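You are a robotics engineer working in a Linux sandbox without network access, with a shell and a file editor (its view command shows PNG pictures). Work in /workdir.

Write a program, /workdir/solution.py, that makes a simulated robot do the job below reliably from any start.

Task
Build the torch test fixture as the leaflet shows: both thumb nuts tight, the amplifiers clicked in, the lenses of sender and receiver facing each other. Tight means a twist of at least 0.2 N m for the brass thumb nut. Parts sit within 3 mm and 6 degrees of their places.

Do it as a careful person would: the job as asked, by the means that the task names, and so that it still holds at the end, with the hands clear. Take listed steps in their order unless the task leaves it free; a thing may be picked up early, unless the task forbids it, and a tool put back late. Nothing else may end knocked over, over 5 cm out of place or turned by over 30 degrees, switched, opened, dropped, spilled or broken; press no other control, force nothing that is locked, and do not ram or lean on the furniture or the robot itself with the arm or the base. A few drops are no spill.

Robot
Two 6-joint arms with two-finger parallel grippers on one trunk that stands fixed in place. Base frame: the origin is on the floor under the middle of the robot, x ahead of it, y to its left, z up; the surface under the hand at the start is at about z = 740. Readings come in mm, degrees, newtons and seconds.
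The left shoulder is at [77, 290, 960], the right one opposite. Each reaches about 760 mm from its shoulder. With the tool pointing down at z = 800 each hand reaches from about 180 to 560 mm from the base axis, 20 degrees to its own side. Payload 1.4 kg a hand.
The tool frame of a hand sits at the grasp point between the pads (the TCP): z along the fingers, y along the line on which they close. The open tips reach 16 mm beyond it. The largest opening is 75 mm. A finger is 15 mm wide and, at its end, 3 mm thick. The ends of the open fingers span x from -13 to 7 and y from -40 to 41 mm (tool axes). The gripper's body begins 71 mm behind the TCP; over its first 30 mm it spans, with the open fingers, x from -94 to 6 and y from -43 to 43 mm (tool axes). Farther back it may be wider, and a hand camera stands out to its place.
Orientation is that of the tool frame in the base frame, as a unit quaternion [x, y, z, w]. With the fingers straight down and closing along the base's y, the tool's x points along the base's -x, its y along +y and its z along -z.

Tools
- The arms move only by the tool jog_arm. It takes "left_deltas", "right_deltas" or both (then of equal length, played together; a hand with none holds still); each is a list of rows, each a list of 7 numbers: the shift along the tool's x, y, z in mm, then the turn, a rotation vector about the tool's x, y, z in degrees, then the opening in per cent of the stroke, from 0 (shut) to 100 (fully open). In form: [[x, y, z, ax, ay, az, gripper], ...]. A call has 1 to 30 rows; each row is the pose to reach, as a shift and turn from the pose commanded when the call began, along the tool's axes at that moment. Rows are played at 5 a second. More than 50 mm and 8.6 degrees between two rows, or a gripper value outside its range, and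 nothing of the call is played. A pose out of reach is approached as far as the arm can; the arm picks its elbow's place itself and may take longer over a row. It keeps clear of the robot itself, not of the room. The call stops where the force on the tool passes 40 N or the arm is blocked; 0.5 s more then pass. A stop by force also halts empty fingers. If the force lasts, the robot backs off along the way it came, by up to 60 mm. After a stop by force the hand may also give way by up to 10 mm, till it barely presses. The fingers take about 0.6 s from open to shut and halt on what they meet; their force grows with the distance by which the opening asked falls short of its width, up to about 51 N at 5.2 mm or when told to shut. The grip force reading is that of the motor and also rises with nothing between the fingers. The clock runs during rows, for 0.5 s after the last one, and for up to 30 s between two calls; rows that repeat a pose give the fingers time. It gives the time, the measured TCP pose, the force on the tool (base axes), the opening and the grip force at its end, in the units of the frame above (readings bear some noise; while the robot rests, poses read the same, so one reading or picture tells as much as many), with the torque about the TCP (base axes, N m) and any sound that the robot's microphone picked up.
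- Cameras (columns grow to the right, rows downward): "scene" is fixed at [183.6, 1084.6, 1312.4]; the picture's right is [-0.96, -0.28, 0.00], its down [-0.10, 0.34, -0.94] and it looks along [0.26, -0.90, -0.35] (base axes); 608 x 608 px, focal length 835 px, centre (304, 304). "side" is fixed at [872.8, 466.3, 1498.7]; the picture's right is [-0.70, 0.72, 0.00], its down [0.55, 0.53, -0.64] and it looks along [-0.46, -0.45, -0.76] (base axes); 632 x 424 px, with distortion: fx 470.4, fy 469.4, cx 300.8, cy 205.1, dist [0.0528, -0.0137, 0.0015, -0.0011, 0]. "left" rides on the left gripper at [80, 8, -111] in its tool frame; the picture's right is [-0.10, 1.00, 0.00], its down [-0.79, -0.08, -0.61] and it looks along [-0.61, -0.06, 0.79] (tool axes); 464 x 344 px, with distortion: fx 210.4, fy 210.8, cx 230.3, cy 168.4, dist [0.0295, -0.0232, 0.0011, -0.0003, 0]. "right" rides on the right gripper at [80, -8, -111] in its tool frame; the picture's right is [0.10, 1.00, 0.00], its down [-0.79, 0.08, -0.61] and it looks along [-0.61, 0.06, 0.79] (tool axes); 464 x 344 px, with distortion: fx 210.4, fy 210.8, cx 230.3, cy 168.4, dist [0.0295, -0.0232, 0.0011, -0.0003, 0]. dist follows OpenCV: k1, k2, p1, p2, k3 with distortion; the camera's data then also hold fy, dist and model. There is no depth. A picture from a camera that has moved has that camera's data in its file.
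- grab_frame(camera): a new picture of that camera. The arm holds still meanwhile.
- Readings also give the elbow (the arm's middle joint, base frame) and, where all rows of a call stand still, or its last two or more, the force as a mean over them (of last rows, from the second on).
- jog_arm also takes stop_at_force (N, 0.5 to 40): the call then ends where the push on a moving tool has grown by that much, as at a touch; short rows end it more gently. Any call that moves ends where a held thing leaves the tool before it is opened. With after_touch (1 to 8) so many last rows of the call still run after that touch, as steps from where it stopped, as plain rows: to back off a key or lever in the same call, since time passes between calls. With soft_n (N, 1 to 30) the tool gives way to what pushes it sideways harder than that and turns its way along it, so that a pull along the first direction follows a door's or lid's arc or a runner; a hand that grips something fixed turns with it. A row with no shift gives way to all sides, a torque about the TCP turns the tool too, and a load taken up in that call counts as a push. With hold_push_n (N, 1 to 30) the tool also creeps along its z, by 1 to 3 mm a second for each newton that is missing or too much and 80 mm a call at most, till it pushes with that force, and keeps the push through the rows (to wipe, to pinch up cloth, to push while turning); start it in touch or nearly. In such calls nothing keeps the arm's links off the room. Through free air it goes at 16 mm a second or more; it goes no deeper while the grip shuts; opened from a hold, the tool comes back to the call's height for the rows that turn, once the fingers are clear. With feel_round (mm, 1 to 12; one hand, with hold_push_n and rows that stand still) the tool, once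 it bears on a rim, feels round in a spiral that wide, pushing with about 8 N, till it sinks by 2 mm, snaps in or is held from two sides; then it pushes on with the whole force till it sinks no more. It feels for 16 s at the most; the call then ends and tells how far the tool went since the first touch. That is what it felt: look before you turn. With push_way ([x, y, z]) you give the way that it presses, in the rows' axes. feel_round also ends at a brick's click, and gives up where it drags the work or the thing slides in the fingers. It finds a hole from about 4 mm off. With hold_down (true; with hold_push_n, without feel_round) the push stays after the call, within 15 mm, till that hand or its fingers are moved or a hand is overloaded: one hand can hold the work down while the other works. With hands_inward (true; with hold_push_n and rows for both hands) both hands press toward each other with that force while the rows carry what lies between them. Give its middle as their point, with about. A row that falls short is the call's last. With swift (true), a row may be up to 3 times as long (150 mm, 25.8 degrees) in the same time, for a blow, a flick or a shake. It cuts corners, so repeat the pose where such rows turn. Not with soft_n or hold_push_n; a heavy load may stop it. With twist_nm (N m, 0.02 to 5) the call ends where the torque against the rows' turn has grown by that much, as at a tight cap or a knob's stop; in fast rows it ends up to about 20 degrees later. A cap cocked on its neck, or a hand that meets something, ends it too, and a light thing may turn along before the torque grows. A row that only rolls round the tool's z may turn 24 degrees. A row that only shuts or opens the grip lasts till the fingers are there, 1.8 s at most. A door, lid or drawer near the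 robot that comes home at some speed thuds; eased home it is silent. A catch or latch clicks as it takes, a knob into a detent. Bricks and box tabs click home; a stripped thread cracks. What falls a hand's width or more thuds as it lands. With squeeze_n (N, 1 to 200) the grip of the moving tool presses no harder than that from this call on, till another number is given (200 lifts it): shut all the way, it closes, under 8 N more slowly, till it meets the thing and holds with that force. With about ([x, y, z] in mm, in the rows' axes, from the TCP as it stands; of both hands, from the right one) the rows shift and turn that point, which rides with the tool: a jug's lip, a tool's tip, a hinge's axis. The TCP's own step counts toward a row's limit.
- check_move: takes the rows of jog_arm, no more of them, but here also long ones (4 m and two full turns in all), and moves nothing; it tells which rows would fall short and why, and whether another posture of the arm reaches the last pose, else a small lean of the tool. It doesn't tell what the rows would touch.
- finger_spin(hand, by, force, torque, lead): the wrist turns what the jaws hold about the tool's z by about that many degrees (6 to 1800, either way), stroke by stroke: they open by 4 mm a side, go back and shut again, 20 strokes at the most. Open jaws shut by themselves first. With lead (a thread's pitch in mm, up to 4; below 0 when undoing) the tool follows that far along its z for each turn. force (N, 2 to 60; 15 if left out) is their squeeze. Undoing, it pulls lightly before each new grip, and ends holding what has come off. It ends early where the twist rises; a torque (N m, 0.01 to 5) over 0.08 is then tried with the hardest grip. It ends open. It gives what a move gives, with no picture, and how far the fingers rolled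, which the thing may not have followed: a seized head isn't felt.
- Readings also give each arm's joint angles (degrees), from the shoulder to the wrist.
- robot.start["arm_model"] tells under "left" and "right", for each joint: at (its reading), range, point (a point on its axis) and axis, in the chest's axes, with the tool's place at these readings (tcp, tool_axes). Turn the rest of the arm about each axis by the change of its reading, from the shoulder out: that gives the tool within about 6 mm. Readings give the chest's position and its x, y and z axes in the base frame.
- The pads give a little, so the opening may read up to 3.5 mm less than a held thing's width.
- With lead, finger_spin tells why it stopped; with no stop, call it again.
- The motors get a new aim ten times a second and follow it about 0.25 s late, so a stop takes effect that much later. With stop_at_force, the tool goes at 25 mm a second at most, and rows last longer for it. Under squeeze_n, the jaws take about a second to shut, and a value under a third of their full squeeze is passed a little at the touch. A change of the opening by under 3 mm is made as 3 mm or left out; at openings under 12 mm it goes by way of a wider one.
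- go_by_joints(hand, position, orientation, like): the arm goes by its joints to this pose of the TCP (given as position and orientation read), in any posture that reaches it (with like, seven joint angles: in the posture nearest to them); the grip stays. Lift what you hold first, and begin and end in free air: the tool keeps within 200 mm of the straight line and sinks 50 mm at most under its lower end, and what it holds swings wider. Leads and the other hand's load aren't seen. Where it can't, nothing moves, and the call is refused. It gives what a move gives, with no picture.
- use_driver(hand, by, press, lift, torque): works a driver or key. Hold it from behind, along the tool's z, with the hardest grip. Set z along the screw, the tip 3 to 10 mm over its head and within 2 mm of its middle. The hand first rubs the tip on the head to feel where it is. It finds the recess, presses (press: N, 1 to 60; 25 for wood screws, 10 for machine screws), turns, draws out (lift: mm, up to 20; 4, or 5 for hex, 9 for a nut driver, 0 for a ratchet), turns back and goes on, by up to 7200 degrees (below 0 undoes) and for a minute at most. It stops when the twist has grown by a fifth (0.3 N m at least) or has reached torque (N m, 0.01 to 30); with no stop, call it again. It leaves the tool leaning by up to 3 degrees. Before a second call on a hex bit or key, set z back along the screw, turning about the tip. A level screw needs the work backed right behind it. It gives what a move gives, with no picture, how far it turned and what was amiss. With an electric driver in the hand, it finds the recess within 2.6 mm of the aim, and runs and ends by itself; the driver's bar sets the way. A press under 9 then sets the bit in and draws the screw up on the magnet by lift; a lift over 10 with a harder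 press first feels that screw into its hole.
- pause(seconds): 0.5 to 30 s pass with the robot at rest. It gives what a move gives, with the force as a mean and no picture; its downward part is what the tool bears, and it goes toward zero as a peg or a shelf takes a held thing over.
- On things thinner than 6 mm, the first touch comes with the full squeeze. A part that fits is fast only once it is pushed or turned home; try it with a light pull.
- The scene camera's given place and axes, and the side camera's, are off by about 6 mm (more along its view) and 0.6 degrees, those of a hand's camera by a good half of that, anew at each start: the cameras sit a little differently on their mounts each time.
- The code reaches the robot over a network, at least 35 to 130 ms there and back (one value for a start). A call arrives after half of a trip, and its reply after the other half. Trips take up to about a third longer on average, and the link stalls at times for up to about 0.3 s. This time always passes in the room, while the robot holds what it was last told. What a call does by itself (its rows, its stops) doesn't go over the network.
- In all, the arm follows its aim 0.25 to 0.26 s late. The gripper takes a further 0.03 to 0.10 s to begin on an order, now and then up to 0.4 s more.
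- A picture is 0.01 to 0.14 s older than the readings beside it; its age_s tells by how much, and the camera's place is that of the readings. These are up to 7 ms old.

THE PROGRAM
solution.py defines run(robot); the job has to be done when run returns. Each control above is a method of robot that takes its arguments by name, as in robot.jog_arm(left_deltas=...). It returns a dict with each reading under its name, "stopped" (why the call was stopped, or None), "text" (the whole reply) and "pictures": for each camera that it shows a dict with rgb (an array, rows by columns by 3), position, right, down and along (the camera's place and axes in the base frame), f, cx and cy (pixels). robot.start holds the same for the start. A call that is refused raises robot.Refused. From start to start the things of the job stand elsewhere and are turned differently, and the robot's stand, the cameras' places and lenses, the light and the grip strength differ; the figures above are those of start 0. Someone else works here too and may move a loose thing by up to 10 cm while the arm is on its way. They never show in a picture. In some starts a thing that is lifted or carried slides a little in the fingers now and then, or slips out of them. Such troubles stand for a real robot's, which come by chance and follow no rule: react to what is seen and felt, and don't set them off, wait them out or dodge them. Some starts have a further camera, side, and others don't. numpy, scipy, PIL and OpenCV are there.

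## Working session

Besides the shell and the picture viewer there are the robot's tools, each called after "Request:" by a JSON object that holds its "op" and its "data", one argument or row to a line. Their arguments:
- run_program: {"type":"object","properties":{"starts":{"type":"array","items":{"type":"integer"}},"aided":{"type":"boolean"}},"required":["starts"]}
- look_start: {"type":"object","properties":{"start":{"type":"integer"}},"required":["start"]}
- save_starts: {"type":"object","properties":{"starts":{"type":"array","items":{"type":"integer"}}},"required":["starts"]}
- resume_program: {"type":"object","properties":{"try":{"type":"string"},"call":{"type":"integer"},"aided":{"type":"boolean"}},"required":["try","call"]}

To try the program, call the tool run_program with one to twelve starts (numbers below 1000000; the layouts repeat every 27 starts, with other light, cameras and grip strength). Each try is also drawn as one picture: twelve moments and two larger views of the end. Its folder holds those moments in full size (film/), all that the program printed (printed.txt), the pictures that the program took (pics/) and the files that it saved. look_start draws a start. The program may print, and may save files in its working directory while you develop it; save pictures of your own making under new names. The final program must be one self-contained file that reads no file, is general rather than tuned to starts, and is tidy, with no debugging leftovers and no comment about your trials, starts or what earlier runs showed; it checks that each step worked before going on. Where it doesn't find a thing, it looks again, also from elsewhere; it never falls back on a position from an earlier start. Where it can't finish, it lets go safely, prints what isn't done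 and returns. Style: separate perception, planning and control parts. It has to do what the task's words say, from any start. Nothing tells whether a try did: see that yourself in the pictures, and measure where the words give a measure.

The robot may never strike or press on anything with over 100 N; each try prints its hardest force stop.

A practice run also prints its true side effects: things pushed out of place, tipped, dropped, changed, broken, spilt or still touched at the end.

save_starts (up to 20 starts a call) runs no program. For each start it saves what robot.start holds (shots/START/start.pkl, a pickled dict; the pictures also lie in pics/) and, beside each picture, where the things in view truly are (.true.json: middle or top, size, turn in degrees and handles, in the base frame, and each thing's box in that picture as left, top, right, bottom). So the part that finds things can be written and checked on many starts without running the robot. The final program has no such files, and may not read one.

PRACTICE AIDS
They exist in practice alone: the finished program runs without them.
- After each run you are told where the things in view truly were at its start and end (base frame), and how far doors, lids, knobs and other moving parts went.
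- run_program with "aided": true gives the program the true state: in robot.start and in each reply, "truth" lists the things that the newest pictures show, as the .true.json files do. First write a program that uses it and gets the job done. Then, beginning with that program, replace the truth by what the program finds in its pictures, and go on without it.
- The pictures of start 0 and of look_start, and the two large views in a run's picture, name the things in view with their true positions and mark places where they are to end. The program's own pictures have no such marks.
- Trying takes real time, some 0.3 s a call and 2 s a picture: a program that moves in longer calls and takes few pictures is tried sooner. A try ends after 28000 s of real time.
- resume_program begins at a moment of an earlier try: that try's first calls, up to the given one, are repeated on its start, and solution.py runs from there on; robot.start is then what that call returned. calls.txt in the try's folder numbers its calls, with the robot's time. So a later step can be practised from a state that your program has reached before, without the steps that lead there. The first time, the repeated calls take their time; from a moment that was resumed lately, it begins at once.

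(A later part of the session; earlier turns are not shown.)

```bash
cd /workdir && cat src/j_skills.py
```

```text
# ----------------------------------------------------------------------------
# Control: picking, placing, fitting and fastening
# ----------------------------------------------------------------------------
PECKS = ([(0.0, 0.0)] * 2 + [1.7 * about(2, angle)[:2, 0] for angle in (0, 180, 90, 270)]
         + [3.0 * about(2, angle)[:2, 0] for angle in (45, 225, 135, 315)])
STAND_OFF, SEAT_PLAY = 6.0, 0.7
THREAD_LENGTH, THREAD_PITCH, NUT_TWIST = 6.0, 1.0, 0.27
RUNNING_SQUEEZE, SEATING_SQUEEZE = 22, 40


def is_near(kind, a, b, shift, angle):
    offset, turned = kind.offset(a, b)
    return np.linalg.norm(offset) < shift and turned < angle


def pinched(tool, planned, place):
    """How a part sits in the hand once the pads have centred and squared it; planned is the tool pose aimed at."""
    aimed, in_hand = inverse(tool) @ planned @ pose(PAD_CENTRE), inverse(tool) @ place
    return pose(aimed[:3, 3] * (1, 0, 1), swing(aimed[:3, 1], EY)) @ pose(-aimed[:3, 3]) @ in_hand


class Hands:
    """The things that a hand does to a part. Each checks its outcome and raises Trouble if that is amiss."""

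    def __init__(self, workplace):
        self.place, self.bench, self.eyes, self.arms = workplace, workplace.bench, workplace.eyes, workplace.arms

    def hover_over(self, part, seat):
        """Brings a hand over a part, ready for the grasp that suits the part as it is seen from there."""
        confirmed = False
        for _ in range(4):
            if part.lead < CLEAR_LEAD:
                self.place.study(part, 3)
            pick, planned = plan_pick(self.arms, self.bench, part, seat), part.pose
            if pick is None:
                raise Trouble(f"no hand can get hold of the {part.kind.name}")
            arm, opening = pick.arm, pick.opening
            self.place.travel(arm, plan_hover(arm, pick.tool, self.place.scene(arm), opening), opening)
            views = self.eyes.look_round(arm)
            sighting = self.eyes.sight(part, [views[0].taken_as_exact()] + views[1:])
            if sighting and sighting.belief > part.bar:
                part.accept(sighting)
                part.lead = max(part.lead, CLEAR_LEAD * (len(part.views) > 5))
            elif not confirmed:
                confirmed = self.place.confirm(part)
                if not confirmed:
                    raise Trouble(f"the {part.kind.name} is not where it was")
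                continue
            if is_near(part.kind, planned, part.pose, 5, 9):
                tools = part.pose @ part.kind.symmetries @ inverse(planned) @ pick.tool
                return replace(pick, tool=min(tools, key=lambda t: np.linalg.norm(twist_between(t, pick.tool))))
        raise Trouble(f"the {part.kind.name} looks different each time")

    @staticmethod
    def close_in(arm, tool):
        """Takes the open fingers from above a tool pose down to it."""
        out = way_out(tool)
        height = (arm.tool[2, 3] - tool[2, 3]) / out[2]
        if height > 36:
            arm.reach(shifted(tool, 28 * out), PAD_CENTRE, 12)
        arm.trim(shifted(tool, (arm.tool[2, 3] - tool[2, 3]) / out[2] * out), PAD_CENTRE, tolerance=2.0, tries=2)
        for _ in range(3):
            arm.reach(tool, PAD_CENTRE)
            error = arm.error(tool, PAD_CENTRE)[:3] @ tool[:3, :3]
            if np.all(np.abs(error) < (2.0, 3.0, 1.8)):
                break
        arm.relax()
        if np.any(np.abs(error) > (5, 6.5, 5)):
            arm.mishaps.append(arm.posture_for(tool))
            raise Trouble("the fingers do not get down to the part")

    def pick(self, part, seat):
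        """Takes up a part, and returns the arm that holds it."""
        pick = self.hover_over(part, seat)
        arm = pick.arm
        self.close_in(arm, pick.tool)
        tool = arm.tool
        arm.set_grip(0)
        part.views, part.seat, part.fastened = [], None, False
        if not pick.width - 4 < arm.opening < pick.width + 2.5:
            part.lead = 0
            arm.mishaps.append(arm.q)
            raise Trouble(f"the fingers did not close on the {part.kind.name} as they should")
        squared = nudged(part.pose, np.r_[np.zeros(5), pick.skew])
        arm.held, arm.in_hand, arm.load = part, pinched(tool, pick.tool, squared), part.kind.weight
        self.place.withdraw(arm)
        self.check_hold(arm, [self.eyes.look(arm.hand)])
        return arm

    def check_hold(self, arm, views):
        if arm.opening < 5:
            raise Trouble(f"the {arm.held.kind.name} has slipped out of the hand")
        in_hand = self.eyes.sight_held(arm, views)
        if in_hand is not None:
            arm.in_hand, arm.held.pose = in_hand, arm.tool @ in_hand

    def carry(self, arm, home, height):
        """Takes the held part to above a pose and looks; False if it has shifted so far that it needs a new plan."""
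        in_hand, base = arm.in_hand, self.bench.base
        tool = shifted(home, height * EZ) @ inverse(in_hand)
        self.place.travel(arm, plan_hover(arm, tool, self.place.scene(arm), least=12))
        self.check_hold(arm, self.eyes.look_round(arm))
        return is_near(arm.held.kind, in_hand, arm.in_hand, 4, 6) and is_near(PLATE, base, self.bench.base, 4, 2)

    def deliver(self, arm, seat):
        """Takes the held part to its seat, or to a rest on the mat from which it can be taken up better."""
        for _ in range(4):
            plan, goal = plan_place(self.arms, self.bench, arm, seat), self.bench.goal(seat)
            if plan is None:
                break
            home, is_seat = plan
            if self.carry(arm, home, seat.travel if is_seat else 0):
                return self.fit(arm, seat, inverse(goal) @ home) if is_seat else self.set_down(arm, home)
        self.put_aside(arm)

    def put_aside(self, arm):
        home = plan_rest(self.bench, arm)
        if home is None:
            raise Trouble(f"there is no room to put the {arm.held.kind.name} down")
        self.carry(arm, home, 0)
        self.set_down(arm, home)

    def set_down(self, arm, home):
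        part, point = arm.held, arm.in_hand[:3, 3]
        tool = home @ inverse(arm.in_hand)
        self.stand_off(arm, tool, point)
        for _ in range(3):
            arm.rise(arm.error(tool, point)[2] - 1.5, point, 2)
            if arm.error(tool, point)[2] > -0.8:
                break
        self.release(arm, pose(np.r_[part.position[:2], home[2, 3]], home[:3, :3]))
        sighting = self.eyes.sight(part, self.eyes.look_round(arm))
        if sighting and sighting.belief > FAIR_BELIEF:
            part.accept(sighting)
        elif not self.place.confirm(part):
            raise Trouble(f"the {part.kind.name} did not stay where it was put down")

    def release(self, arm, place):
        """Opens the fingers as far as there is room, leaving the part at a pose, and withdraws."""
        part, openings = arm.held, np.minimum(arm.opening + np.array([14.0, 11, 8.5, 6.5]), FULL_OPENING)
        gaps = ball_gaps(arm.hand, np.array([arm.tool] * 4), openings, self.bench.shape(part))[:, FINGERS].min(1)
        arm.let_go(openings[np.argmax(gaps > min(gaps.max() - 0.5, 1.5))])
        part.pose = place
        self.place.withdraw(arm)

    def fit(self, arm, seat, symmetry):
        """Works the held part into its seat, lets go, and checks that it sits there."""
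        part = arm.held
        for count, offset in enumerate(PECKS):
            if count and count % 2 == 0:
                self.place.withdraw(arm)
                views = self.eyes.look_round(arm)
                self.check_hold(arm, views)
                if not self.is_host_in_place(seat, views):
                    break
            home = self.bench.goal(seat) @ symmetry
            mouth = apply(arm.in_hand @ inverse(home), home[:3, 3] + part.kind.bottom * EZ)
            entry = shifted(home @ inverse(arm.in_hand), (*offset, seat.travel))
            if self.peck(arm, seat, entry, mouth) and self.sink(arm, seat, entry, mouth):
                self.release(arm, shifted(home, THREAD_LENGTH * (part.kind is NUT) * EZ))
                return self.check_seat(part, seat, self.eyes.look_round(arm))
            arm.relax()
            arm.glide(arm.line((arm.error(entry, mouth)[2] + 5) * EZ, mouth, 99)[-1:], 6)
        part.lead = 0
        arm.mishaps.append(arm.q)
        self.place.withdraw(arm)
        self.put_aside(arm)
        raise Trouble(f"the {part.kind.name} does not go in")

    def is_host_in_place(self, seat, views):
        host = self.bench.occupant(seat.host)
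        if host is None or host.kind is PLATE:
            return True
        sighting = self.eyes.sight(host, views)
        return bool(sighting) and sighting.belief > LEAST_BELIEF - 0.2 and is_near(host.kind, host.pose, sighting.fit.pose, 6, 8)

    @staticmethod
    def stand_off(arm, tool, point):
        """Brings the hand to where the shoulder alone can lower it to a tool pose; returns the slope of that way."""
        slope = arm.calibration.jacobian(arm.q, apply(tool, point))[:3, 1]
        slope /= slope[2]
        above = shifted(tool, (STAND_OFF + tilt_of(tool) / 9 + arm.load) * slope)
        for _ in range(3):
            arm.reach(above, point, 6)
            error = arm.error(above, point)
            if abs(error[2]) < 2.2 and np.linalg.norm(error[:2]) < 5:
                break
        return slope

    def peck(self, arm, seat, entry, mouth):
        """Sets a part's mouth on its seat's and rubs it round there; whether it has sunk in."""
        slope = self.stand_off(arm, entry, mouth)
        arm.trim(shifted(entry, -arm.error(entry, mouth)[2] * slope), mouth, span=75 * (arm.held.kind is PLATE))
        error = arm.error(entry, mouth)
        if np.linalg.norm((error[:3] - error[2] * slope)) > 2.5:
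            return False
        arm.rise(error[2] - 2, mouth, 2)
        arm.work_down(np.tile(arm.q, (12, 1)), 2.5, mouth, np.linspace(1.5, 3.5, 12))
        error = arm.error(entry, mouth)
        return error[2] > 2.2 and np.linalg.norm(error[:2]) < seat.stray

    @staticmethod
    def sink(arm, seat, entry, mouth):
        """Eases a part that has entered its seat down to the bottom; whether it has got far enough to be let go."""
        travel = seat.travel - THREAD_LENGTH * (seat.kind is NUT)
        for force in (3, 4, 6, 8):
            depth = arm.error(entry, mouth)[2]
            way = arm.line(-max(travel - depth, 0.5) * EZ, mouth, 2.5)
            arm.work_down(np.r_[way, np.tile(way[-1], (5, 1))], force, mouth, 1.8)
            gained, depth = arm.error(entry, mouth)[2] - depth, arm.error(entry, mouth)[2]
            if depth > travel - 1.5 or gained < 0.5 and force > 3:
                break
        if depth < min(travel - 2.5, max(0.5 * travel, 6)) or np.linalg.norm(arm.error(entry, mouth)[:2]) > seat.stray:
            return False
        return Hands.click_in(arm, mouth) if seat.kind is AMPLIFIER else True

    @staticmethod
    def click_in(arm, mouth):
        """Lets an amplifier find its feet in its slot, grips it anew and presses until it is heard to click."""
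        arm.relax()
        arm.heard = ""
        arm.set_grip(arm.opening + 8)
        arm.set_grip(0)
        for force in (9, 13, 17, 21, 25):
            arm.work_down(np.tile(arm.q, (6, 1)), force, mouth, 1.0)
            arm.held.fastened = "snap" in arm.heard or "click" in arm.heard
            if arm.held.fastened:
                break
        return arm.held.fastened

    def check_seat(self, part, seat, views):
        """Gives a part its seat if it is seen there, from a second side if need be."""
        def is_seated():
            shift, angle = part.kind.offset(self.bench.goal(seat), part.pose)
            height = THREAD_LENGTH * (part.kind is NUT and not part.fastened)
            return np.linalg.norm(shift[:2]) < 3.5 and -3.5 < shift[2] < height + 2.8 and angle < 5.5

        part.seat, part.views, expected = seat, [], part.pose
        sighting = self.eyes.sight(part, views)
        if sighting and sighting.belief > LEAST_BELIEF:
            part.accept(sighting)
        if not (sighting and sighting.belief > LEAST_BELIEF and is_seated()):
            part.pose = expected
            if not self.place.study(part, 3):
                part.lose()
            if part.lost or not is_seated():
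                part.seat, part.fastened = None, False
                raise Trouble(f"the {part.kind.name} does not sit in its place")
        goal = self.bench.goal(seat)[:3, 3]
        play = np.clip(0.6 * (part.position - goal)[:2], -SEAT_PLAY, SEAT_PLAY)
        part.pose, part.views = pose(np.r_[goal[:2] + play, expected[2, 3]], expected[:3, :3]), []

    def tighten(self, nut):
        """Runs a nut down its stud in strokes, until it twice in a row resists with the twist asked for."""
        seat, turned, stalled = nut.seat, 0.0, False
        while not nut.fastened:
            if turned > 360 * (THREAD_LENGTH / THREAD_PITCH + 4):
                raise Trouble("the thumb nut does not come tight")
            stroke, position = plan_stroke(self.arms, self.bench, nut), nut.position
            if stroke is None:
                raise Trouble("no hand can turn the thumb nut")
            arm, grasp, sweep = stroke
            opening, angle = NUT.widths[0] + FINGER_ROOM, 0.0
            self.place.travel(arm, plan_hover(arm, shifted(grasp, position), self.place.scene(arm), opening), opening)
            self.eyes.look_round(arm)
            self.close_in(arm, shifted(grasp, nut.position))
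            for count in range(int(np.ceil(1250 / sweep))):
                if count:
                    self.swing_back(arm, shifted(grasp, nut.position), nut.position, angle)
                angle, stalls = self.stroke(arm, nut, sweep, stalled)
                nut.fastened, turned, stalled = stalled and stalls, turned + angle, stalls
                if nut.fastened:
                    break
            self.place.withdraw(arm)
            self.check_seat(nut, seat, self.eyes.look_round(arm))

    def stroke(self, arm, nut, sweep, is_last):
        """Grips a nut and turns it, a last time slowly and with all grip; the angle, and whether the nut stopped it."""
        opening, thread_left = arm.grip, nut.position[2] - self.bench.goal(nut.seat)[2, 3]
        is_running = not is_last and thread_left > THREAD_PITCH * (0.6 + sweep / 360)
        sweep, pace = (min(sweep, 50), 3) if is_last else (sweep, 7)
        arm.set_grip(0, FULL_SQUEEZE if is_last else RUNNING_SQUEEZE if is_running else SEATING_SQUEEZE)
        if not NUT.widths[0] - 4 < arm.opening < NUT.widths[0] + 2.5:
            raise Trouble("the fingers did not close on the thumb nut as they should")
        start, stalls = arm.tool, False
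        try:
            arm.follow(arm.circle(start, nut.position, -sweep * easing(sweep / pace)),
                       extra=arm.bearing(arm.q, 0.8, PAD_CENTRE), **({} if is_running else {"twist_nm": NUT_TWIST}))
        except Stopped as stop:
            stalls = not is_running and ("torque" in str(stop) or "left the tool" in str(stop))
            if not stalls:
                raise
        angle = (30 - twist_between(start, arm.tool)[5]) % 360 - 30
        nut.pose = shifted(nut.pose, -min(THREAD_PITCH * angle / 360, thread_left) * EZ)
        arm.let_go(opening)
        return angle, stalls

    @staticmethod
    def swing_back(arm, tool, centre, angle):
        """Takes the open fingers back round a nut, by an angle, to the tool pose at which a stroke begins."""
        arm.follow(arm.circle(tool, centre, angle * (easing(abs(angle) / 7.5) - 1)))
        for _ in range(2):
            if np.any(np.abs(arm.error(tool, PAD_CENTRE)[:3] @ tool[:3, :3]) > (2.5, 3.0, 2.5)):
                arm.reach(tool, PAD_CENTRE)
```

```bash
cd /workdir && cat src/k_job.py
```

```text
# ----------------------------------------------------------------------------
# The job: the leaflet's steps in their order
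# ----------------------------------------------------------------------------
ATTEMPTS = 12


class Job:
    def __init__(self, robot):
        self.place, self.seats = Workplace(robot), leaflet_steps()
        self.bench, self.arms, self.hands = self.place.bench, self.place.arms, Hands(self.place)
        self.early_picks = []

    def is_done(self, seat):
        part = self.bench.occupant(seat)
        return bool(part) and (part.fastened or seat.kind not in (NUT, AMPLIFIER))

    def choose(self, seat):
        """The loose part that is easiest to get to a seat."""
        def cost(part):
            pick = plan_pick(self.arms, self.bench, part, seat)
            in_the_way = np.linalg.norm((part.position - self.bench.goal(seat)[:3, 3])[:2]) < 25
            return (pick.cost if pick else 50) - 100 * in_the_way

        loose = [part for part in self.bench.parts if part.kind is seat.kind and not part.seat]
        found = [part for part in loose if not part.lost or self.place.find(part)]
        if not found:
            raise Trouble(f"the {seat.kind.name} is nowhere to be seen")
        return found[0] if len(found) == 1 else min(found, key=cost)

    def move_aside(self, part):
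        seat = next(seat for seat in self.seats if seat.kind is part.kind and not self.bench.occupant(seat))
        self.hands.put_aside(self.hands.pick(part, seat))

    def work_on(self, seat):
        """Does the next thing that a seat needs."""
        arm = next((arm for arm in self.arms if arm.held), None)
        if arm:
            return self.hands.deliver(arm, seat) if arm.held.kind is seat.kind else self.hands.put_aside(arm)
        if self.early_picks:
            return self.move_aside(self.early_picks.pop())
        if self.bench.occupant(seat):
            return self.hands.tighten(self.bench.occupant(seat))
        part = self.choose(seat)
        neighbour = plan_clearing(self.arms, self.bench, part)
        return self.move_aside(neighbour) if neighbour else self.hands.deliver(self.hands.pick(part, seat), seat)

    def recover(self):
        """Gets the hands clear after trouble, and notes a part that has left the hand."""
        for arm in self.arms:
            part = arm.held
            if part and arm.opening < 5:
                part.lose()
            if arm.grip == 0 and (not part or part.lost):
                arm.let_go(min(max(arm.opening + FINGER_ROOM, 30), FULL_OPENING))
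        self.place.back_off()

    def check_host(self, seat):
        """Makes sure that the post or holder which is to carry a part still stands in its place."""
        host = self.bench.occupant(seat.host)
        if host and host.kind is not PLATE and not any(arm.held for arm in self.arms):
            self.hands.check_seat(host, seat.host, [])

    def inspect(self):
        """Looks over the parts on top of the finished fixture; one that has left its place reopens its step."""
        hosts = [seat.host for seat in self.seats]
        views = [view for middle in ((0, 50, 800), (0, -100, 815))
                 for view in self.place.views_of(apply(self.bench.base, middle), 200, 1)]
        for seat in self.seats:
            if seat not in hosts and seat.kind not in (BUFFER, NUT):
                self.hands.check_seat(self.bench.occupant(seat), seat, views)

    def build(self):
        attempts, troubled = collections.Counter(), False
        self.early_picks = plan_early_picks(self.arms, self.bench, self.seats)
        while True:
            seat = next((seat for seat in self.seats if not self.is_done(seat)), None)
            attempts[seat] += 1
            if attempts[seat] > ATTEMPTS:
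                raise Trouble(f"the {seat.kind.name} could not be fitted" if seat else "the last look does not succeed")
            try:
                if troubled:
                    self.recover()
                if seat is None:
                    return self.inspect()
                if troubled:
                    self.check_host(seat)
                troubled = False
                self.work_on(seat)
            except Trouble as trouble:
                print("Trying again:", trouble)
                troubled = True

    def finish(self):
        """Leaves nothing in the hands and the hands clear."""
        self.recover()
        for arm in self.arms:
            if arm.held:
                self.hands.put_aside(arm)
        for arm in sorted(self.arms, key=self.place.is_parked):
            self.place.park(arm)


def run(robot):
    job = Job(robot)
    try:
        job.place.set_up()
        job.build()
    except Trouble as trouble:
        print("Stopping:", trouble)
    try:
        job.finish()
    except Trouble as trouble:
        print("Could not clear away:", trouble)
    missing = [seat.kind.name for seat in job.seats if not job.is_done(seat)]
    print("Not done: " + ", ".join(missing) if missing else "The fixture is built.")
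```

Request:
{"op": "run_program", "data": {
  "starts": [189,190,191,192,193,194,195,213],
  "aided": true
}}

```text
start 189: the program ran to its end; ended at 2112 s after 1130 calls; force stops 0; side effects: none; picture: runs/031_start189/film.png
truly, at the start (base frame, mm): buffer middle [475.0, -172.0, 758.0], turned -26.0 degrees; buffer middle [463.0, -105.0, 758.0], turned 111.0 degrees; buffer middle [583.0, 230.0, 758.0], turned -21.0 degrees; buffer middle [405.0, 197.0, 758.0], turned -108.0 degrees; nest plate middle [410.0, -40.0, 764.0], turned -90.0 degrees; barrel holder middle [599.0, 159.0, 784.0], turned -32.0 degrees; head nest middle [410.0, 103.0, 762.0], turned -90.0 degrees; setting gauge middle [542.0, -214.0, 794.0], turned -109.0 degrees; acrylic post middle [415.0, -225.0, 781.0], turned -173.0 degrees; beam sender middle [662.0, -249.0, 752.0], turned 175.0 degrees; acrylic post middle [457.0, -377.0, 749.0], turned 99.0 degrees; beam receiver middle [622.0, -357.0, 753.0], turned 152.0 degrees; brass thumb nut middle [337.0, 176.0, 753.0], turned -92.0 degrees; brass thumb nut middle [500.0, 160.0, 757.0], turned 118.0 degrees; fibre amplifier middle [414.0, -338.0, 753.0], turned 130.0 degrees; fibre amplifier middle [372.0, -345.0, 752.0], turned -71.0 degrees
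truly, at the end (base frame, mm): buffer middle [559.0, -75.0, 772.0], turned -5.0 degrees; buffer middle [559.0, 75.0, 772.0], turned -43.0 degrees; buffer middle [593.0, 75.0, 772.0], turned -109.0 degrees; nest plate middle [576.0, 0.0, 786.0], turned -90.0 degrees; barrel holder middle [576.0, 28.0, 814.0], turned -47.0 degrees; head nest middle [576.0, -28.0, 792.0], turned -118.0 degrees; setting gauge middle [576.0, 28.0, 841.0], turned -93.0 degrees; acrylic post middle [593.0, -140.0, 795.0], turned -180.0 degrees; beam sender middle [531.0, -140.0, 829.0], turned -90.0 degrees; acrylic post middle [527.0, -140.0, 795.0], turned 0.0 degrees; beam receiver middle [589.0, -140.0, 829.0], turned 91.0 degrees; brass thumb nut middle [593.0, -75.0, 799.0], turned 94.0 degrees; brass thumb nut middle [560.0, 75.0, 799.0], turned 75.0 degrees; fibre amplifier middle [518.0, 45.0, 776.0], turned 90.0 degrees; fibre amplifier middle [518.0, -25.0, 776.0], turned 90.0 degrees; teal work t-shirt middle [483.0, 457.0, 770.0], its own corners (two of the hem, then the upper outer ends) [[423.0, 456.0, 741.0], [500.0, 519.0, 746.0], [555.0, 555.0, 741.0], [382.0, 495.0, 741.0]], the middle of its top edge [572.0, 553.0, 745.0], 19% lying open
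The fixture is built.

start 190: the program ran to its end; ended at 2936 s after 1610 calls; force stops 0; side effects: none; picture: runs/031_start190/film.png
truly, at the start (base frame, mm): buffer middle [544.0, 213.0, 750.0], turned 93.0 degrees; buffer middle [347.0, 180.0, 750.0], turned 179.0 degrees; buffer middle [593.0, 100.0, 758.0], turned -122.0 degrees; buffer middle [535.0, 123.0, 758.0], turned -2.0 degrees; nest plate middle [410.0, -90.0, 764.0], turned -90.0 degrees; barrel holder middle [601.0, 184.0, 784.0], turned -107.0 degrees; head nest middle [410.0, 53.0, 762.0], turned -90.0 degrees; setting gauge middle [470.0, -361.0, 794.0], turned -13.0 degrees; acrylic post middle [683.0, -294.0, 749.0], turned 87.0 degrees; beam sender middle [355.0, -377.0, 757.0], turned 42.0 degrees; acrylic post middle [689.0, -323.0, 749.0], turned 97.0 degrees; beam receiver middle [345.0, -67.0, 757.0], turned 46.0 degrees; brass thumb nut middle [649.0, 33.0, 750.0], turned 105.0 degrees; brass thumb nut middle [468.0, 159.0, 757.0], turned -164.0 degrees; fibre amplifier middle [554.0, -342.0, 755.0], turned -101.0 degrees; fibre amplifier middle [345.0, -295.0, 752.0], turned 172.0 degrees
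truly, at the end (base frame, mm): buffer middle [559.0, -125.0, 772.0], turned 165.0 degrees; buffer middle [559.0, 25.0, 772.0], turned -141.0 degrees; buffer middle [594.0, 25.0, 772.0], turned 13.0 degrees; nest plate middle [577.0, -50.0, 786.0], turned -90.0 degrees; barrel holder middle [576.0, -23.0, 814.0], turned -120.0 degrees; head nest middle [577.0, -78.0, 792.0], turned -52.0 degrees; setting gauge middle [576.0, -23.0, 841.0], turned 38.0 degrees; acrylic post middle [593.0, -190.0, 795.0], turned 90.0 degrees; beam sender middle [531.0, -190.0, 829.0], turned -90.0 degrees; acrylic post middle [527.0, -191.0, 795.0], turned 0.0 degrees; beam receiver middle [590.0, -190.0, 829.0], turned 91.0 degrees; brass thumb nut middle [560.0, 25.0, 799.0], turned 62.0 degrees; brass thumb nut middle [594.0, -125.0, 799.0], turned 139.0 degrees; fibre amplifier middle [519.0, -5.0, 776.0], turned 91.0 degrees; fibre amplifier middle [519.0, -75.0, 776.0], turned 91.0 degrees; teal work t-shirt middle [483.0, 407.0, 770.0], its own corners (two of the hem, then the upper outer ends) [[423.0, 406.0, 741.0], [500.0, 469.0, 746.0], [555.0, 505.0, 741.0], [382.0, 445.0, 741.0]], the middle of its top edge [572.0, 503.0, 745.0], 19% lying open
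Trying again: the fingers do not get down to the part
Trying again: the fibre amplifier does not go in
Trying again: the setting gauge does not go in
The fixture is built.

start 191: the program ran to its end; ended at 2239 s after 1192 calls; force stops 0; side effects: none; picture: runs/031_start191/film.png
truly, at the start (base frame, mm): buffer middle [245.0, 6.0, 750.0], turned -133.0 degrees; buffer middle [371.0, -120.0, 758.0], turned 108.0 degrees; buffer middle [252.0, -79.0, 750.0], turned -70.0 degrees; buffer middle [448.0, 93.0, 758.0], turned -89.0 degrees; nest plate middle [310.0, -90.0, 764.0], turned -90.0 degrees; barrel holder middle [618.0, 167.0, 761.0], turned -90.0 degrees; head nest middle [354.0, 50.0, 762.0], turned -93.0 degrees; setting gauge middle [338.0, -282.0, 794.0], turned 2.0 degrees; acrylic post middle [376.0, -184.0, 781.0], turned 91.0 degrees; beam sender middle [418.0, -277.0, 761.0], turned 96.0 degrees; acrylic post middle [289.0, -319.0, 781.0], turned -111.0 degrees; beam receiver middle [435.0, -393.0, 758.0], turned 13.0 degrees; brass thumb nut middle [561.0, -135.0, 753.0], turned 83.0 degrees; brass thumb nut middle [400.0, 210.0, 753.0], turned 11.0 degrees; fibre amplifier middle [558.0, -264.0, 751.0], turned -76.0 degrees; fibre amplifier middle [247.0, -276.0, 751.0], turned 98.0 degrees
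truly, at the end (base frame, mm): buffer middle [458.0, -125.0, 772.0], turned 180.0 degrees; buffer middle [458.0, 25.0, 772.0], turned -85.0 degrees; buffer middle [492.0, 25.0, 772.0], turned -85.0 degrees; nest plate middle [476.0, -49.0, 786.0], turned -90.0 degrees; barrel holder middle [475.0, -22.0, 814.0], turned -145.0 degrees; head nest middle [476.0, -78.0, 792.0], turned -16.0 degrees; setting gauge middle [475.0, -22.0, 841.0], turned 30.0 degrees; acrylic post middle [427.0, -190.0, 795.0], turned 90.0 degrees; beam sender middle [430.0, -190.0, 829.0], turned -90.0 degrees; acrylic post middle [493.0, -190.0, 795.0], turned -90.0 degrees; beam receiver middle [490.0, -189.0, 829.0], turned 90.0 degrees; brass thumb nut middle [493.0, -125.0, 799.0], turned 28.0 degrees; brass thumb nut middle [459.0, 25.0, 799.0], turned -179.0 degrees; fibre amplifier middle [418.0, -75.0, 776.0], turned 90.0 degrees; fibre amplifier middle [245.0, -276.0, 751.0], turned 94.0 degrees; teal work t-shirt middle [383.0, 407.0, 770.0], its own corners (two of the hem, then the upper outer ends) [[323.0, 406.0, 741.0], [400.0, 469.0, 746.0], [455.0, 505.0, 741.0], [282.0, 445.0, 741.0]], the middle of its top edge [472.0, 503.0, 745.0], 19% lying open
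Trying again: the buffer is not where it was
Trying again: there is no clear way
Trying again: there is no clear way
Trying again: there is no clear way
Trying again: there is no clear way
Trying again: there is no clear way
Trying again: there is no clear way
Trying again: there is no clear way
Trying again: there is no clear way
Trying again: the barrel holder does not sit in its place
Trying again: the barrel holder does not sit in its place
The fixture is built.

start 192: the program ran to its end; ended at 1789 s after 968 calls; force stops 0; side effects: none; picture: runs/031_start192/film.png
truly, at the start (base frame, mm): buffer middle [603.0, -27.0, 750.0], turned 107.0 degrees; buffer middle [394.0, 215.0, 758.0], turned 89.0 degrees; buffer middle [433.0, 143.0, 758.0], turned -59.0 degrees; buffer middle [298.0, 167.0, 750.0], turned -47.0 degrees; nest plate middle [360.0, -40.0, 764.0], turned -90.0 degrees; barrel holder middle [575.0, 224.0, 784.0], turned 92.0 degrees; head nest middle [312.0, 102.0, 762.0], turned 28.0 degrees; setting gauge middle [325.0, -179.0, 794.0], turned -21.0 degrees; acrylic post middle [576.0, -328.0, 781.0], turned 140.0 degrees; beam sender middle [387.0, -326.0, 761.0], turned -3.0 degrees; acrylic post middle [427.0, -282.0, 781.0], turned 28.0 degrees; beam receiver middle [533.0, -262.0, 761.0], turned 0.0 degrees; brass thumb nut middle [404.0, 98.0, 757.0], turned -169.0 degrees; brass thumb nut middle [502.0, 242.0, 757.0], turned -121.0 degrees; fibre amplifier middle [304.0, -272.0, 754.0], turned -163.0 degrees; fibre amplifier middle [487.0, -306.0, 755.0], turned 156.0 degrees
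truly, at the end (base frame, mm): buffer middle [509.0, 75.0, 772.0], turned -23.0 degrees; buffer middle [543.0, 75.0, 772.0], turned -59.0 degrees; buffer middle [509.0, -75.0, 772.0], turned -64.0 degrees; nest plate middle [526.0, -1.0, 786.0], turned -91.0 degrees; barrel holder middle [526.0, 28.0, 814.0], turned 47.0 degrees; head nest middle [526.0, -29.0, 792.0], turned 40.0 degrees; setting gauge middle [526.0, 28.0, 841.0], turned 13.0 degrees; acrylic post middle [477.0, -140.0, 795.0], turned -180.0 degrees; beam sender middle [480.0, -140.0, 829.0], turned -90.0 degrees; acrylic post middle [543.0, -140.0, 795.0], turned 0.0 degrees; beam receiver middle [539.0, -139.0, 829.0], turned 90.0 degrees; brass thumb nut middle [509.0, 75.0, 799.0], turned 148.0 degrees; brass thumb nut middle [543.0, -75.0, 799.0], turned 161.0 degrees; fibre amplifier middle [468.0, -25.0, 776.0], turned 91.0 degrees; fibre amplifier middle [468.0, 45.0, 776.0], turned -90.0 degrees; teal work t-shirt middle [433.0, 457.0, 770.0], its own corners (two of the hem, then the upper outer ends) [[373.0, 456.0, 741.0], [450.0, 520.0, 746.0], [506.0, 555.0, 741.0], [332.0, 495.0, 741.0]], the middle of its top edge [523.0, 553.0, 745.0], 19% lying open
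The fixture is built.

start 193: the program ran to its end; ended at 2024 s after 1107 calls; force stops 0; side effects: none; picture: runs/031_start193/film.png
truly, at the start (base frame, mm): buffer middle [241.0, 82.0, 747.0], turned 86.0 degrees; buffer middle [365.0, 360.0, 758.0], turned -117.0 degrees; buffer middle [563.0, 298.0, 747.0], turned 92.0 degrees; buffer middle [520.0, 422.0, 747.0], turned -18.0 degrees; nest plate middle [310.0, 110.0, 764.0], turned -90.0 degrees; barrel holder middle [458.0, 399.0, 784.0], turned 114.0 degrees; head nest middle [346.0, 260.0, 762.0], turned -76.0 degrees; setting gauge middle [304.0, -171.0, 794.0], turned -77.0 degrees; acrylic post middle [389.0, -161.0, 781.0], turned 11.0 degrees; beam sender middle [451.0, -155.0, 761.0], turned -85.0 degrees; acrylic post middle [289.0, -102.0, 781.0], turned 161.0 degrees; beam receiver middle [559.0, -114.0, 753.0], turned 140.0 degrees; brass thumb nut middle [554.0, 181.0, 749.0], turned -164.0 degrees; brass thumb nut middle [304.0, 327.0, 757.0], turned 122.0 degrees; fibre amplifier middle [247.0, -45.0, 752.0], turned 132.0 degrees; fibre amplifier middle [374.0, 58.0, 755.0], turned 110.0 degrees
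truly, at the end (base frame, mm): buffer middle [459.0, 76.0, 772.0], turned -129.0 degrees; buffer middle [493.0, 226.0, 772.0], turned -128.0 degrees; buffer middle [459.0, 225.0, 772.0], turned -38.0 degrees; nest plate middle [476.0, 150.0, 786.0], turned -90.0 degrees; barrel holder middle [476.0, 178.0, 814.0], turned -5.0 degrees; head nest middle [476.0, 122.0, 792.0], turned -153.0 degrees; setting gauge middle [475.0, 178.0, 841.0], turned -38.0 degrees; acrylic post middle [427.0, 10.0, 795.0], turned 0.0 degrees; beam sender middle [430.0, 11.0, 829.0], turned -90.0 degrees; acrylic post middle [493.0, 10.0, 795.0], turned -180.0 degrees; beam receiver middle [490.0, 11.0, 829.0], turned 90.0 degrees; brass thumb nut middle [493.0, 75.0, 799.0], turned 155.0 degrees; brass thumb nut middle [459.0, 225.0, 799.0], turned 57.0 degrees; fibre amplifier middle [418.0, 125.0, 776.0], turned 90.0 degrees; fibre amplifier middle [418.0, 195.0, 776.0], turned -90.0 degrees; red work t-shirt middle [430.0, -388.0, 764.0], its own corners (two of the hem, then the upper outer ends) [[628.0, -380.0, 742.0], [505.0, -353.0, 742.0], [489.0, -292.0, 756.0], [620.0, -482.0, 741.0]], the middle of its top edge [436.0, -354.0, 741.0], 20% lying open
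Trying again: the fingers did not close on the barrel holder as they should
Trying again: the barrel holder is not where it was
The fixture is built.

start 194: the program ran to its end; ended at 1926 s after 1026 calls; force stops 0; side effects: none; picture: runs/031_start194/film.png
truly, at the start (base frame, mm): buffer middle [313.0, 143.0, 758.0], turned -109.0 degrees; buffer middle [214.0, 239.0, 758.0], turned -99.0 degrees; buffer middle [348.0, 222.0, 758.0], turned -124.0 degrees; buffer middle [310.0, 183.0, 758.0], turned -102.0 degrees; nest plate middle [260.0, 10.0, 764.0], turned -90.0 degrees; barrel holder middle [412.0, 246.0, 784.0], turned -69.0 degrees; head nest middle [224.0, 155.0, 762.0], turned 146.0 degrees; setting gauge middle [227.0, -240.0, 794.0], turned -35.0 degrees; acrylic post middle [485.0, -185.0, 781.0], turned 57.0 degrees; beam sender middle [219.0, -119.0, 761.0], turned 110.0 degrees; acrylic post middle [374.0, -189.0, 781.0], turned 66.0 degrees; beam receiver middle [395.0, -274.0, 761.0], turned -10.0 degrees; brass thumb nut middle [499.0, -18.0, 750.0], turned -7.0 degrees; brass thumb nut middle [532.0, 288.0, 749.0], turned -134.0 degrees; fibre amplifier middle [319.0, -115.0, 755.0], turned 124.0 degrees; fibre amplifier middle [322.0, 41.0, 755.0], turned -88.0 degrees
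truly, at the end (base frame, mm): buffer middle [409.0, -24.0, 772.0], turned 157.0 degrees; buffer middle [443.0, -24.0, 772.0], turned -8.0 degrees; buffer middle [409.0, 126.0, 772.0], turned -64.0 degrees; buffer middle [443.0, 125.0, 772.0], turned -95.0 degrees; nest plate middle [426.0, 49.0, 786.0], turned -90.0 degrees; barrel holder middle [426.0, 77.0, 814.0], turned -138.0 degrees; head nest middle [427.0, 22.0, 792.0], turned 102.0 degrees; setting gauge middle [425.0, 77.0, 841.0], turned 42.0 degrees; acrylic post middle [377.0, -90.0, 795.0], turned 0.0 degrees; beam sender middle [381.0, -90.0, 829.0], turned -90.0 degrees; acrylic post middle [443.0, -90.0, 795.0], turned 90.0 degrees; beam receiver middle [440.0, -90.0, 829.0], turned 90.0 degrees; brass thumb nut middle [409.0, 125.0, 799.0], turned -91.0 degrees; brass thumb nut middle [443.0, -25.0, 799.0], turned 82.0 degrees; fibre amplifier middle [368.0, 95.0, 776.0], turned -90.0 degrees; fibre amplifier middle [368.0, 25.0, 776.0], turned 90.0 degrees
The fixture is built.

start 195: the program ran to its end; ended at 430 s after 202 calls; force stops 0; side effects: none; picture: runs/031_start195/film.png
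truly, at the start (base frame, mm): buffer middle [194.0, 351.0, 747.0], turned 90.0 degrees; buffer middle [196.0, 197.0, 750.0], turned -128.0 degrees; buffer middle [411.0, 271.0, 758.0], turned 139.0 degrees; buffer middle [462.0, 394.0, 758.0], turned 115.0 degrees; nest plate middle [260.0, 110.0, 764.0], turned -90.0 degrees; barrel holder middle [285.0, 251.0, 784.0], turned 145.0 degrees; head nest middle [212.0, 272.0, 762.0], turned 109.0 degrees; setting gauge middle [536.0, -6.0, 756.0], turned 90.0 degrees; acrylic post middle [342.0, -64.0, 781.0], turned -143.0 degrees; beam sender middle [189.0, -123.0, 756.0], turned -80.0 degrees; acrylic post middle [547.0, 158.0, 749.0], turned 126.0 degrees; beam receiver middle [323.0, 35.0, 761.0], turned 34.0 degrees; brass thumb nut middle [489.0, 313.0, 757.0], turned 18.0 degrees; brass thumb nut middle [403.0, 416.0, 753.0], turned -4.0 degrees; fibre amplifier middle [421.0, -110.0, 755.0], turned -97.0 degrees; fibre amplifier middle [372.0, -145.0, 755.0], turned -135.0 degrees
truly, at the end (base frame, mm): buffer middle [194.0, 351.0, 747.0], turned 90.0 degrees; buffer middle [196.0, 197.0, 750.0], turned -128.0 degrees; buffer middle [443.0, 225.0, 772.0], turned 63.0 degrees; buffer middle [409.0, 75.0, 772.0], turned 110.0 degrees; nest plate middle [260.0, 110.0, 764.0], turned -90.0 degrees; barrel holder middle [285.0, 251.0, 784.0], turned 145.0 degrees; head nest middle [212.0, 272.0, 762.0], turned 109.0 degrees; setting gauge middle [536.0, -6.0, 756.0], turned 90.0 degrees; acrylic post middle [342.0, -64.0, 781.0], turned -143.0 degrees; beam sender middle [189.0, -123.0, 756.0], turned -80.0 degrees; acrylic post middle [547.0, 158.0, 749.0], turned 126.0 degrees; beam receiver middle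 [323.0, 35.0, 761.0], turned 34.0 degrees; brass thumb nut middle [489.0, 313.0, 757.0], turned 18.0 degrees; brass thumb nut middle [403.0, 416.0, 753.0], turned -4.0 degrees; fibre amplifier middle [421.0, -110.0, 755.0], turned -97.0 degrees; fibre amplifier middle [372.0, -145.0, 755.0], turned -135.0 degrees
Trying again: the buffer is not where it was
Trying again: the fingers do not get down to the part
Trying again: a move fell short
CRASH

start 213: the program ran to its end; ended at 2312 s after 1205 calls; force stops 0; side effects: none; picture: runs/031_start213/film.png
truly, at the start (base frame, mm): buffer middle [202.0, 111.0, 750.0], turned -118.0 degrees; buffer middle [322.0, 155.0, 758.0], turned -152.0 degrees; buffer middle [503.0, 21.0, 750.0], turned 23.0 degrees; buffer middle [220.0, 326.0, 758.0], turned -92.0 degrees; nest plate middle [260.0, 60.0, 764.0], turned -90.0 degrees; barrel holder middle [307.0, 348.0, 784.0], turned -38.0 degrees; head nest middle [260.0, 203.0, 762.0], turned -90.0 degrees; setting gauge middle [304.0, -165.0, 794.0], turned -40.0 degrees; acrylic post middle [252.0, -244.0, 773.0], turned -42.0 degrees; beam sender middle [185.0, -18.0, 753.0], turned 61.0 degrees; acrylic post middle [321.0, -23.0, 781.0], turned 157.0 degrees; beam receiver middle [389.0, -154.0, 761.0], turned -170.0 degrees; brass thumb nut middle [398.0, 245.0, 757.0], turned -180.0 degrees; brass thumb nut middle [509.0, 329.0, 753.0], turned -84.0 degrees; fibre amplifier middle [201.0, -82.0, 753.0], turned 161.0 degrees; fibre amplifier middle [351.0, -237.0, 753.0], turned -79.0 degrees
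truly, at the end (base frame, mm): buffer middle [409.0, 176.0, 772.0], turned 22.0 degrees; buffer middle [443.0, 176.0, 772.0], turned -68.0 degrees; nest plate middle [426.0, 100.0, 786.0], turned -90.0 degrees; barrel holder middle [426.0, 129.0, 814.0], turned -105.0 degrees; head nest middle [426.0, 73.0, 792.0], turned -146.0 degrees; setting gauge middle [425.0, 129.0, 841.0], turned 52.0 degrees; acrylic post middle [377.0, -39.0, 795.0], turned -90.0 degrees; beam sender middle [381.0, -39.0, 829.0], turned -90.0 degrees; acrylic post middle [443.0, -39.0, 795.0], turned 90.0 degrees; beam receiver middle [440.0, -40.0, 829.0], turned 89.0 degrees; brass thumb nut middle [409.0, 175.0, 799.0], turned 132.0 degrees; brass thumb nut middle [443.0, 25.0, 799.0], turned 179.0 degrees; fibre amplifier middle [368.0, 145.0, 776.0], turned -90.0 degrees; fibre amplifier middle [368.0, 75.0, 776.0], turned 90.0 degrees; red work t-shirt middle [380.0, -438.0, 764.0], its own corners (two of the hem, then the upper outer ends) [[578.0, -430.0, 742.0], [455.0, -403.0, 742.0], [439.0, -342.0, 756.0], [570.0, -532.0, 741.0]], the middle of its top edge [386.0, -404.0, 741.0], 20% lying open; teal work t-shirt middle [333.0, 557.0, 770.0], its own corners (two of the hem, then the upper outer ends) [[273.0, 556.0, 741.0], [350.0, 620.0, 746.0], [405.0, 655.0, 741.0], [232.0, 595.0, 741.0]], the middle of its top edge [422.0, 653.0, 745.0], 19% lying open
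Trying again: stopped in row 4 (left hand): the held thing left the tool; the commanded pose is now the measured one
Trying again: the fingers did not close on the acrylic post as they should
Trying again: the fingers do not get down to the part
Trying again: the fingers did not close on the beam receiver as they should
Trying again: there is no clear way
The fixture is built.
```

```bash
cd /workdir && tail -40 runs/031_start195/log.txt | cut -c1-260
```

```text
  sight#17 buff Lss b 0.67 sh 0.23 lead 99 moved [-0.7 0.8 0.0] 0 TRUE[0.8 -1.4 -0.0] t0/0 y-128
  sight#18 buff L b 1.3 sh 0.31 lead 99 moved [-0.4 1.0 0.0] 0 TRUE[0.5 -1.7 -0.0] t0/0 y-128
  sight#19 buff Lss b 0.94 sh 0.35 lead 99 moved [-6.6 -11.8 -0.0] 0 TRUE[7.1 10.1 -0.0] t0/0 y-128
  sight#20 buff Lss b 0.67 sh 0.34 lead 99 moved [4.9 11.5 -0.0] 0 TRUE[2.3 -1.4 -0.0] t0/0 y-128
 pick left [-221 76.9 750] cost 1.99 tilt 5 w 16  
  close_in failed left [4.0 0.5 12.6] q [-35.0 15.6 142 28.1 2.8 -17.4] want [-0.2 1.9 2.0 -4.0 0.1 -0.1] call 195
!! Trying again: the fingers do not get down to the part 407
 recover 407.4
== buff [-1.0 115] t 409 call 196 | wall 639 cpu 127 rob 265 pic 50/63
  sight#21 buff Lss b 1.06 sh 0.43 lead 99 moved [6.9 3.8 0.1] 77 TRUE[0.2 6.3 -0.1] t0/77 y-128
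   SHORT left hand out of reach, approached as far as the arm can: row 2 (row 2: the arm would meet the robot's body; short by 18.0 mm and 2.0 degrees) 430.2
   glide a move fell short left from [-25.1 2.2 146 35.2 5.4 -53.4] to [15.0 -35.0 100 80.0 0.0 0.0] at [-25.0 -2.2 144 45.9 5.4 -53.4] travel park
!! Trying again: a move fell short 430
 recover 430.2
     ~~~~^^^^^^^^^^^^
  File "solution.py", line 2620, in run
    job.build()
    ~~~~~~~~~^^
  File "solution.py", line 2595, in build
    self.recover()
    ~~~~~~~~~~~~^^
  File "solution.py", line 2667, in g
    r=f(*a,**k)
  File "solution.py", line 2568, in recover
    self.place.back_off()
    ~~~~~~~~~~~~~~~~~~~^^
  File "solution.py", line 2086, in back_off
    arm.take_aim(20)
    ~~~~~~~~~~~~^^^^
  File "solution.py", line 1883, in take_aim
    self.edge_away()
    ~~~~~~~~~~~~~~^^
  File "solution.py", line 1890, in edge_away
    shift = shifts[np.argmax(body_room(self.hand, joints_for(shifted(tool, shifts)), self.opening))]
                                                             ~~~~~~~^^^^^^^^^^^^^^
  File "solution.py", line 66, in shifted
    out[..., :3, 3] += shift
ValueError: non-broadcastable output operand with shape (3,) doesn't match the broadcast shape (6,3)

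END 430.2 calls 202 | wall 666 cpu 142 rob 274 pic 52/66
```

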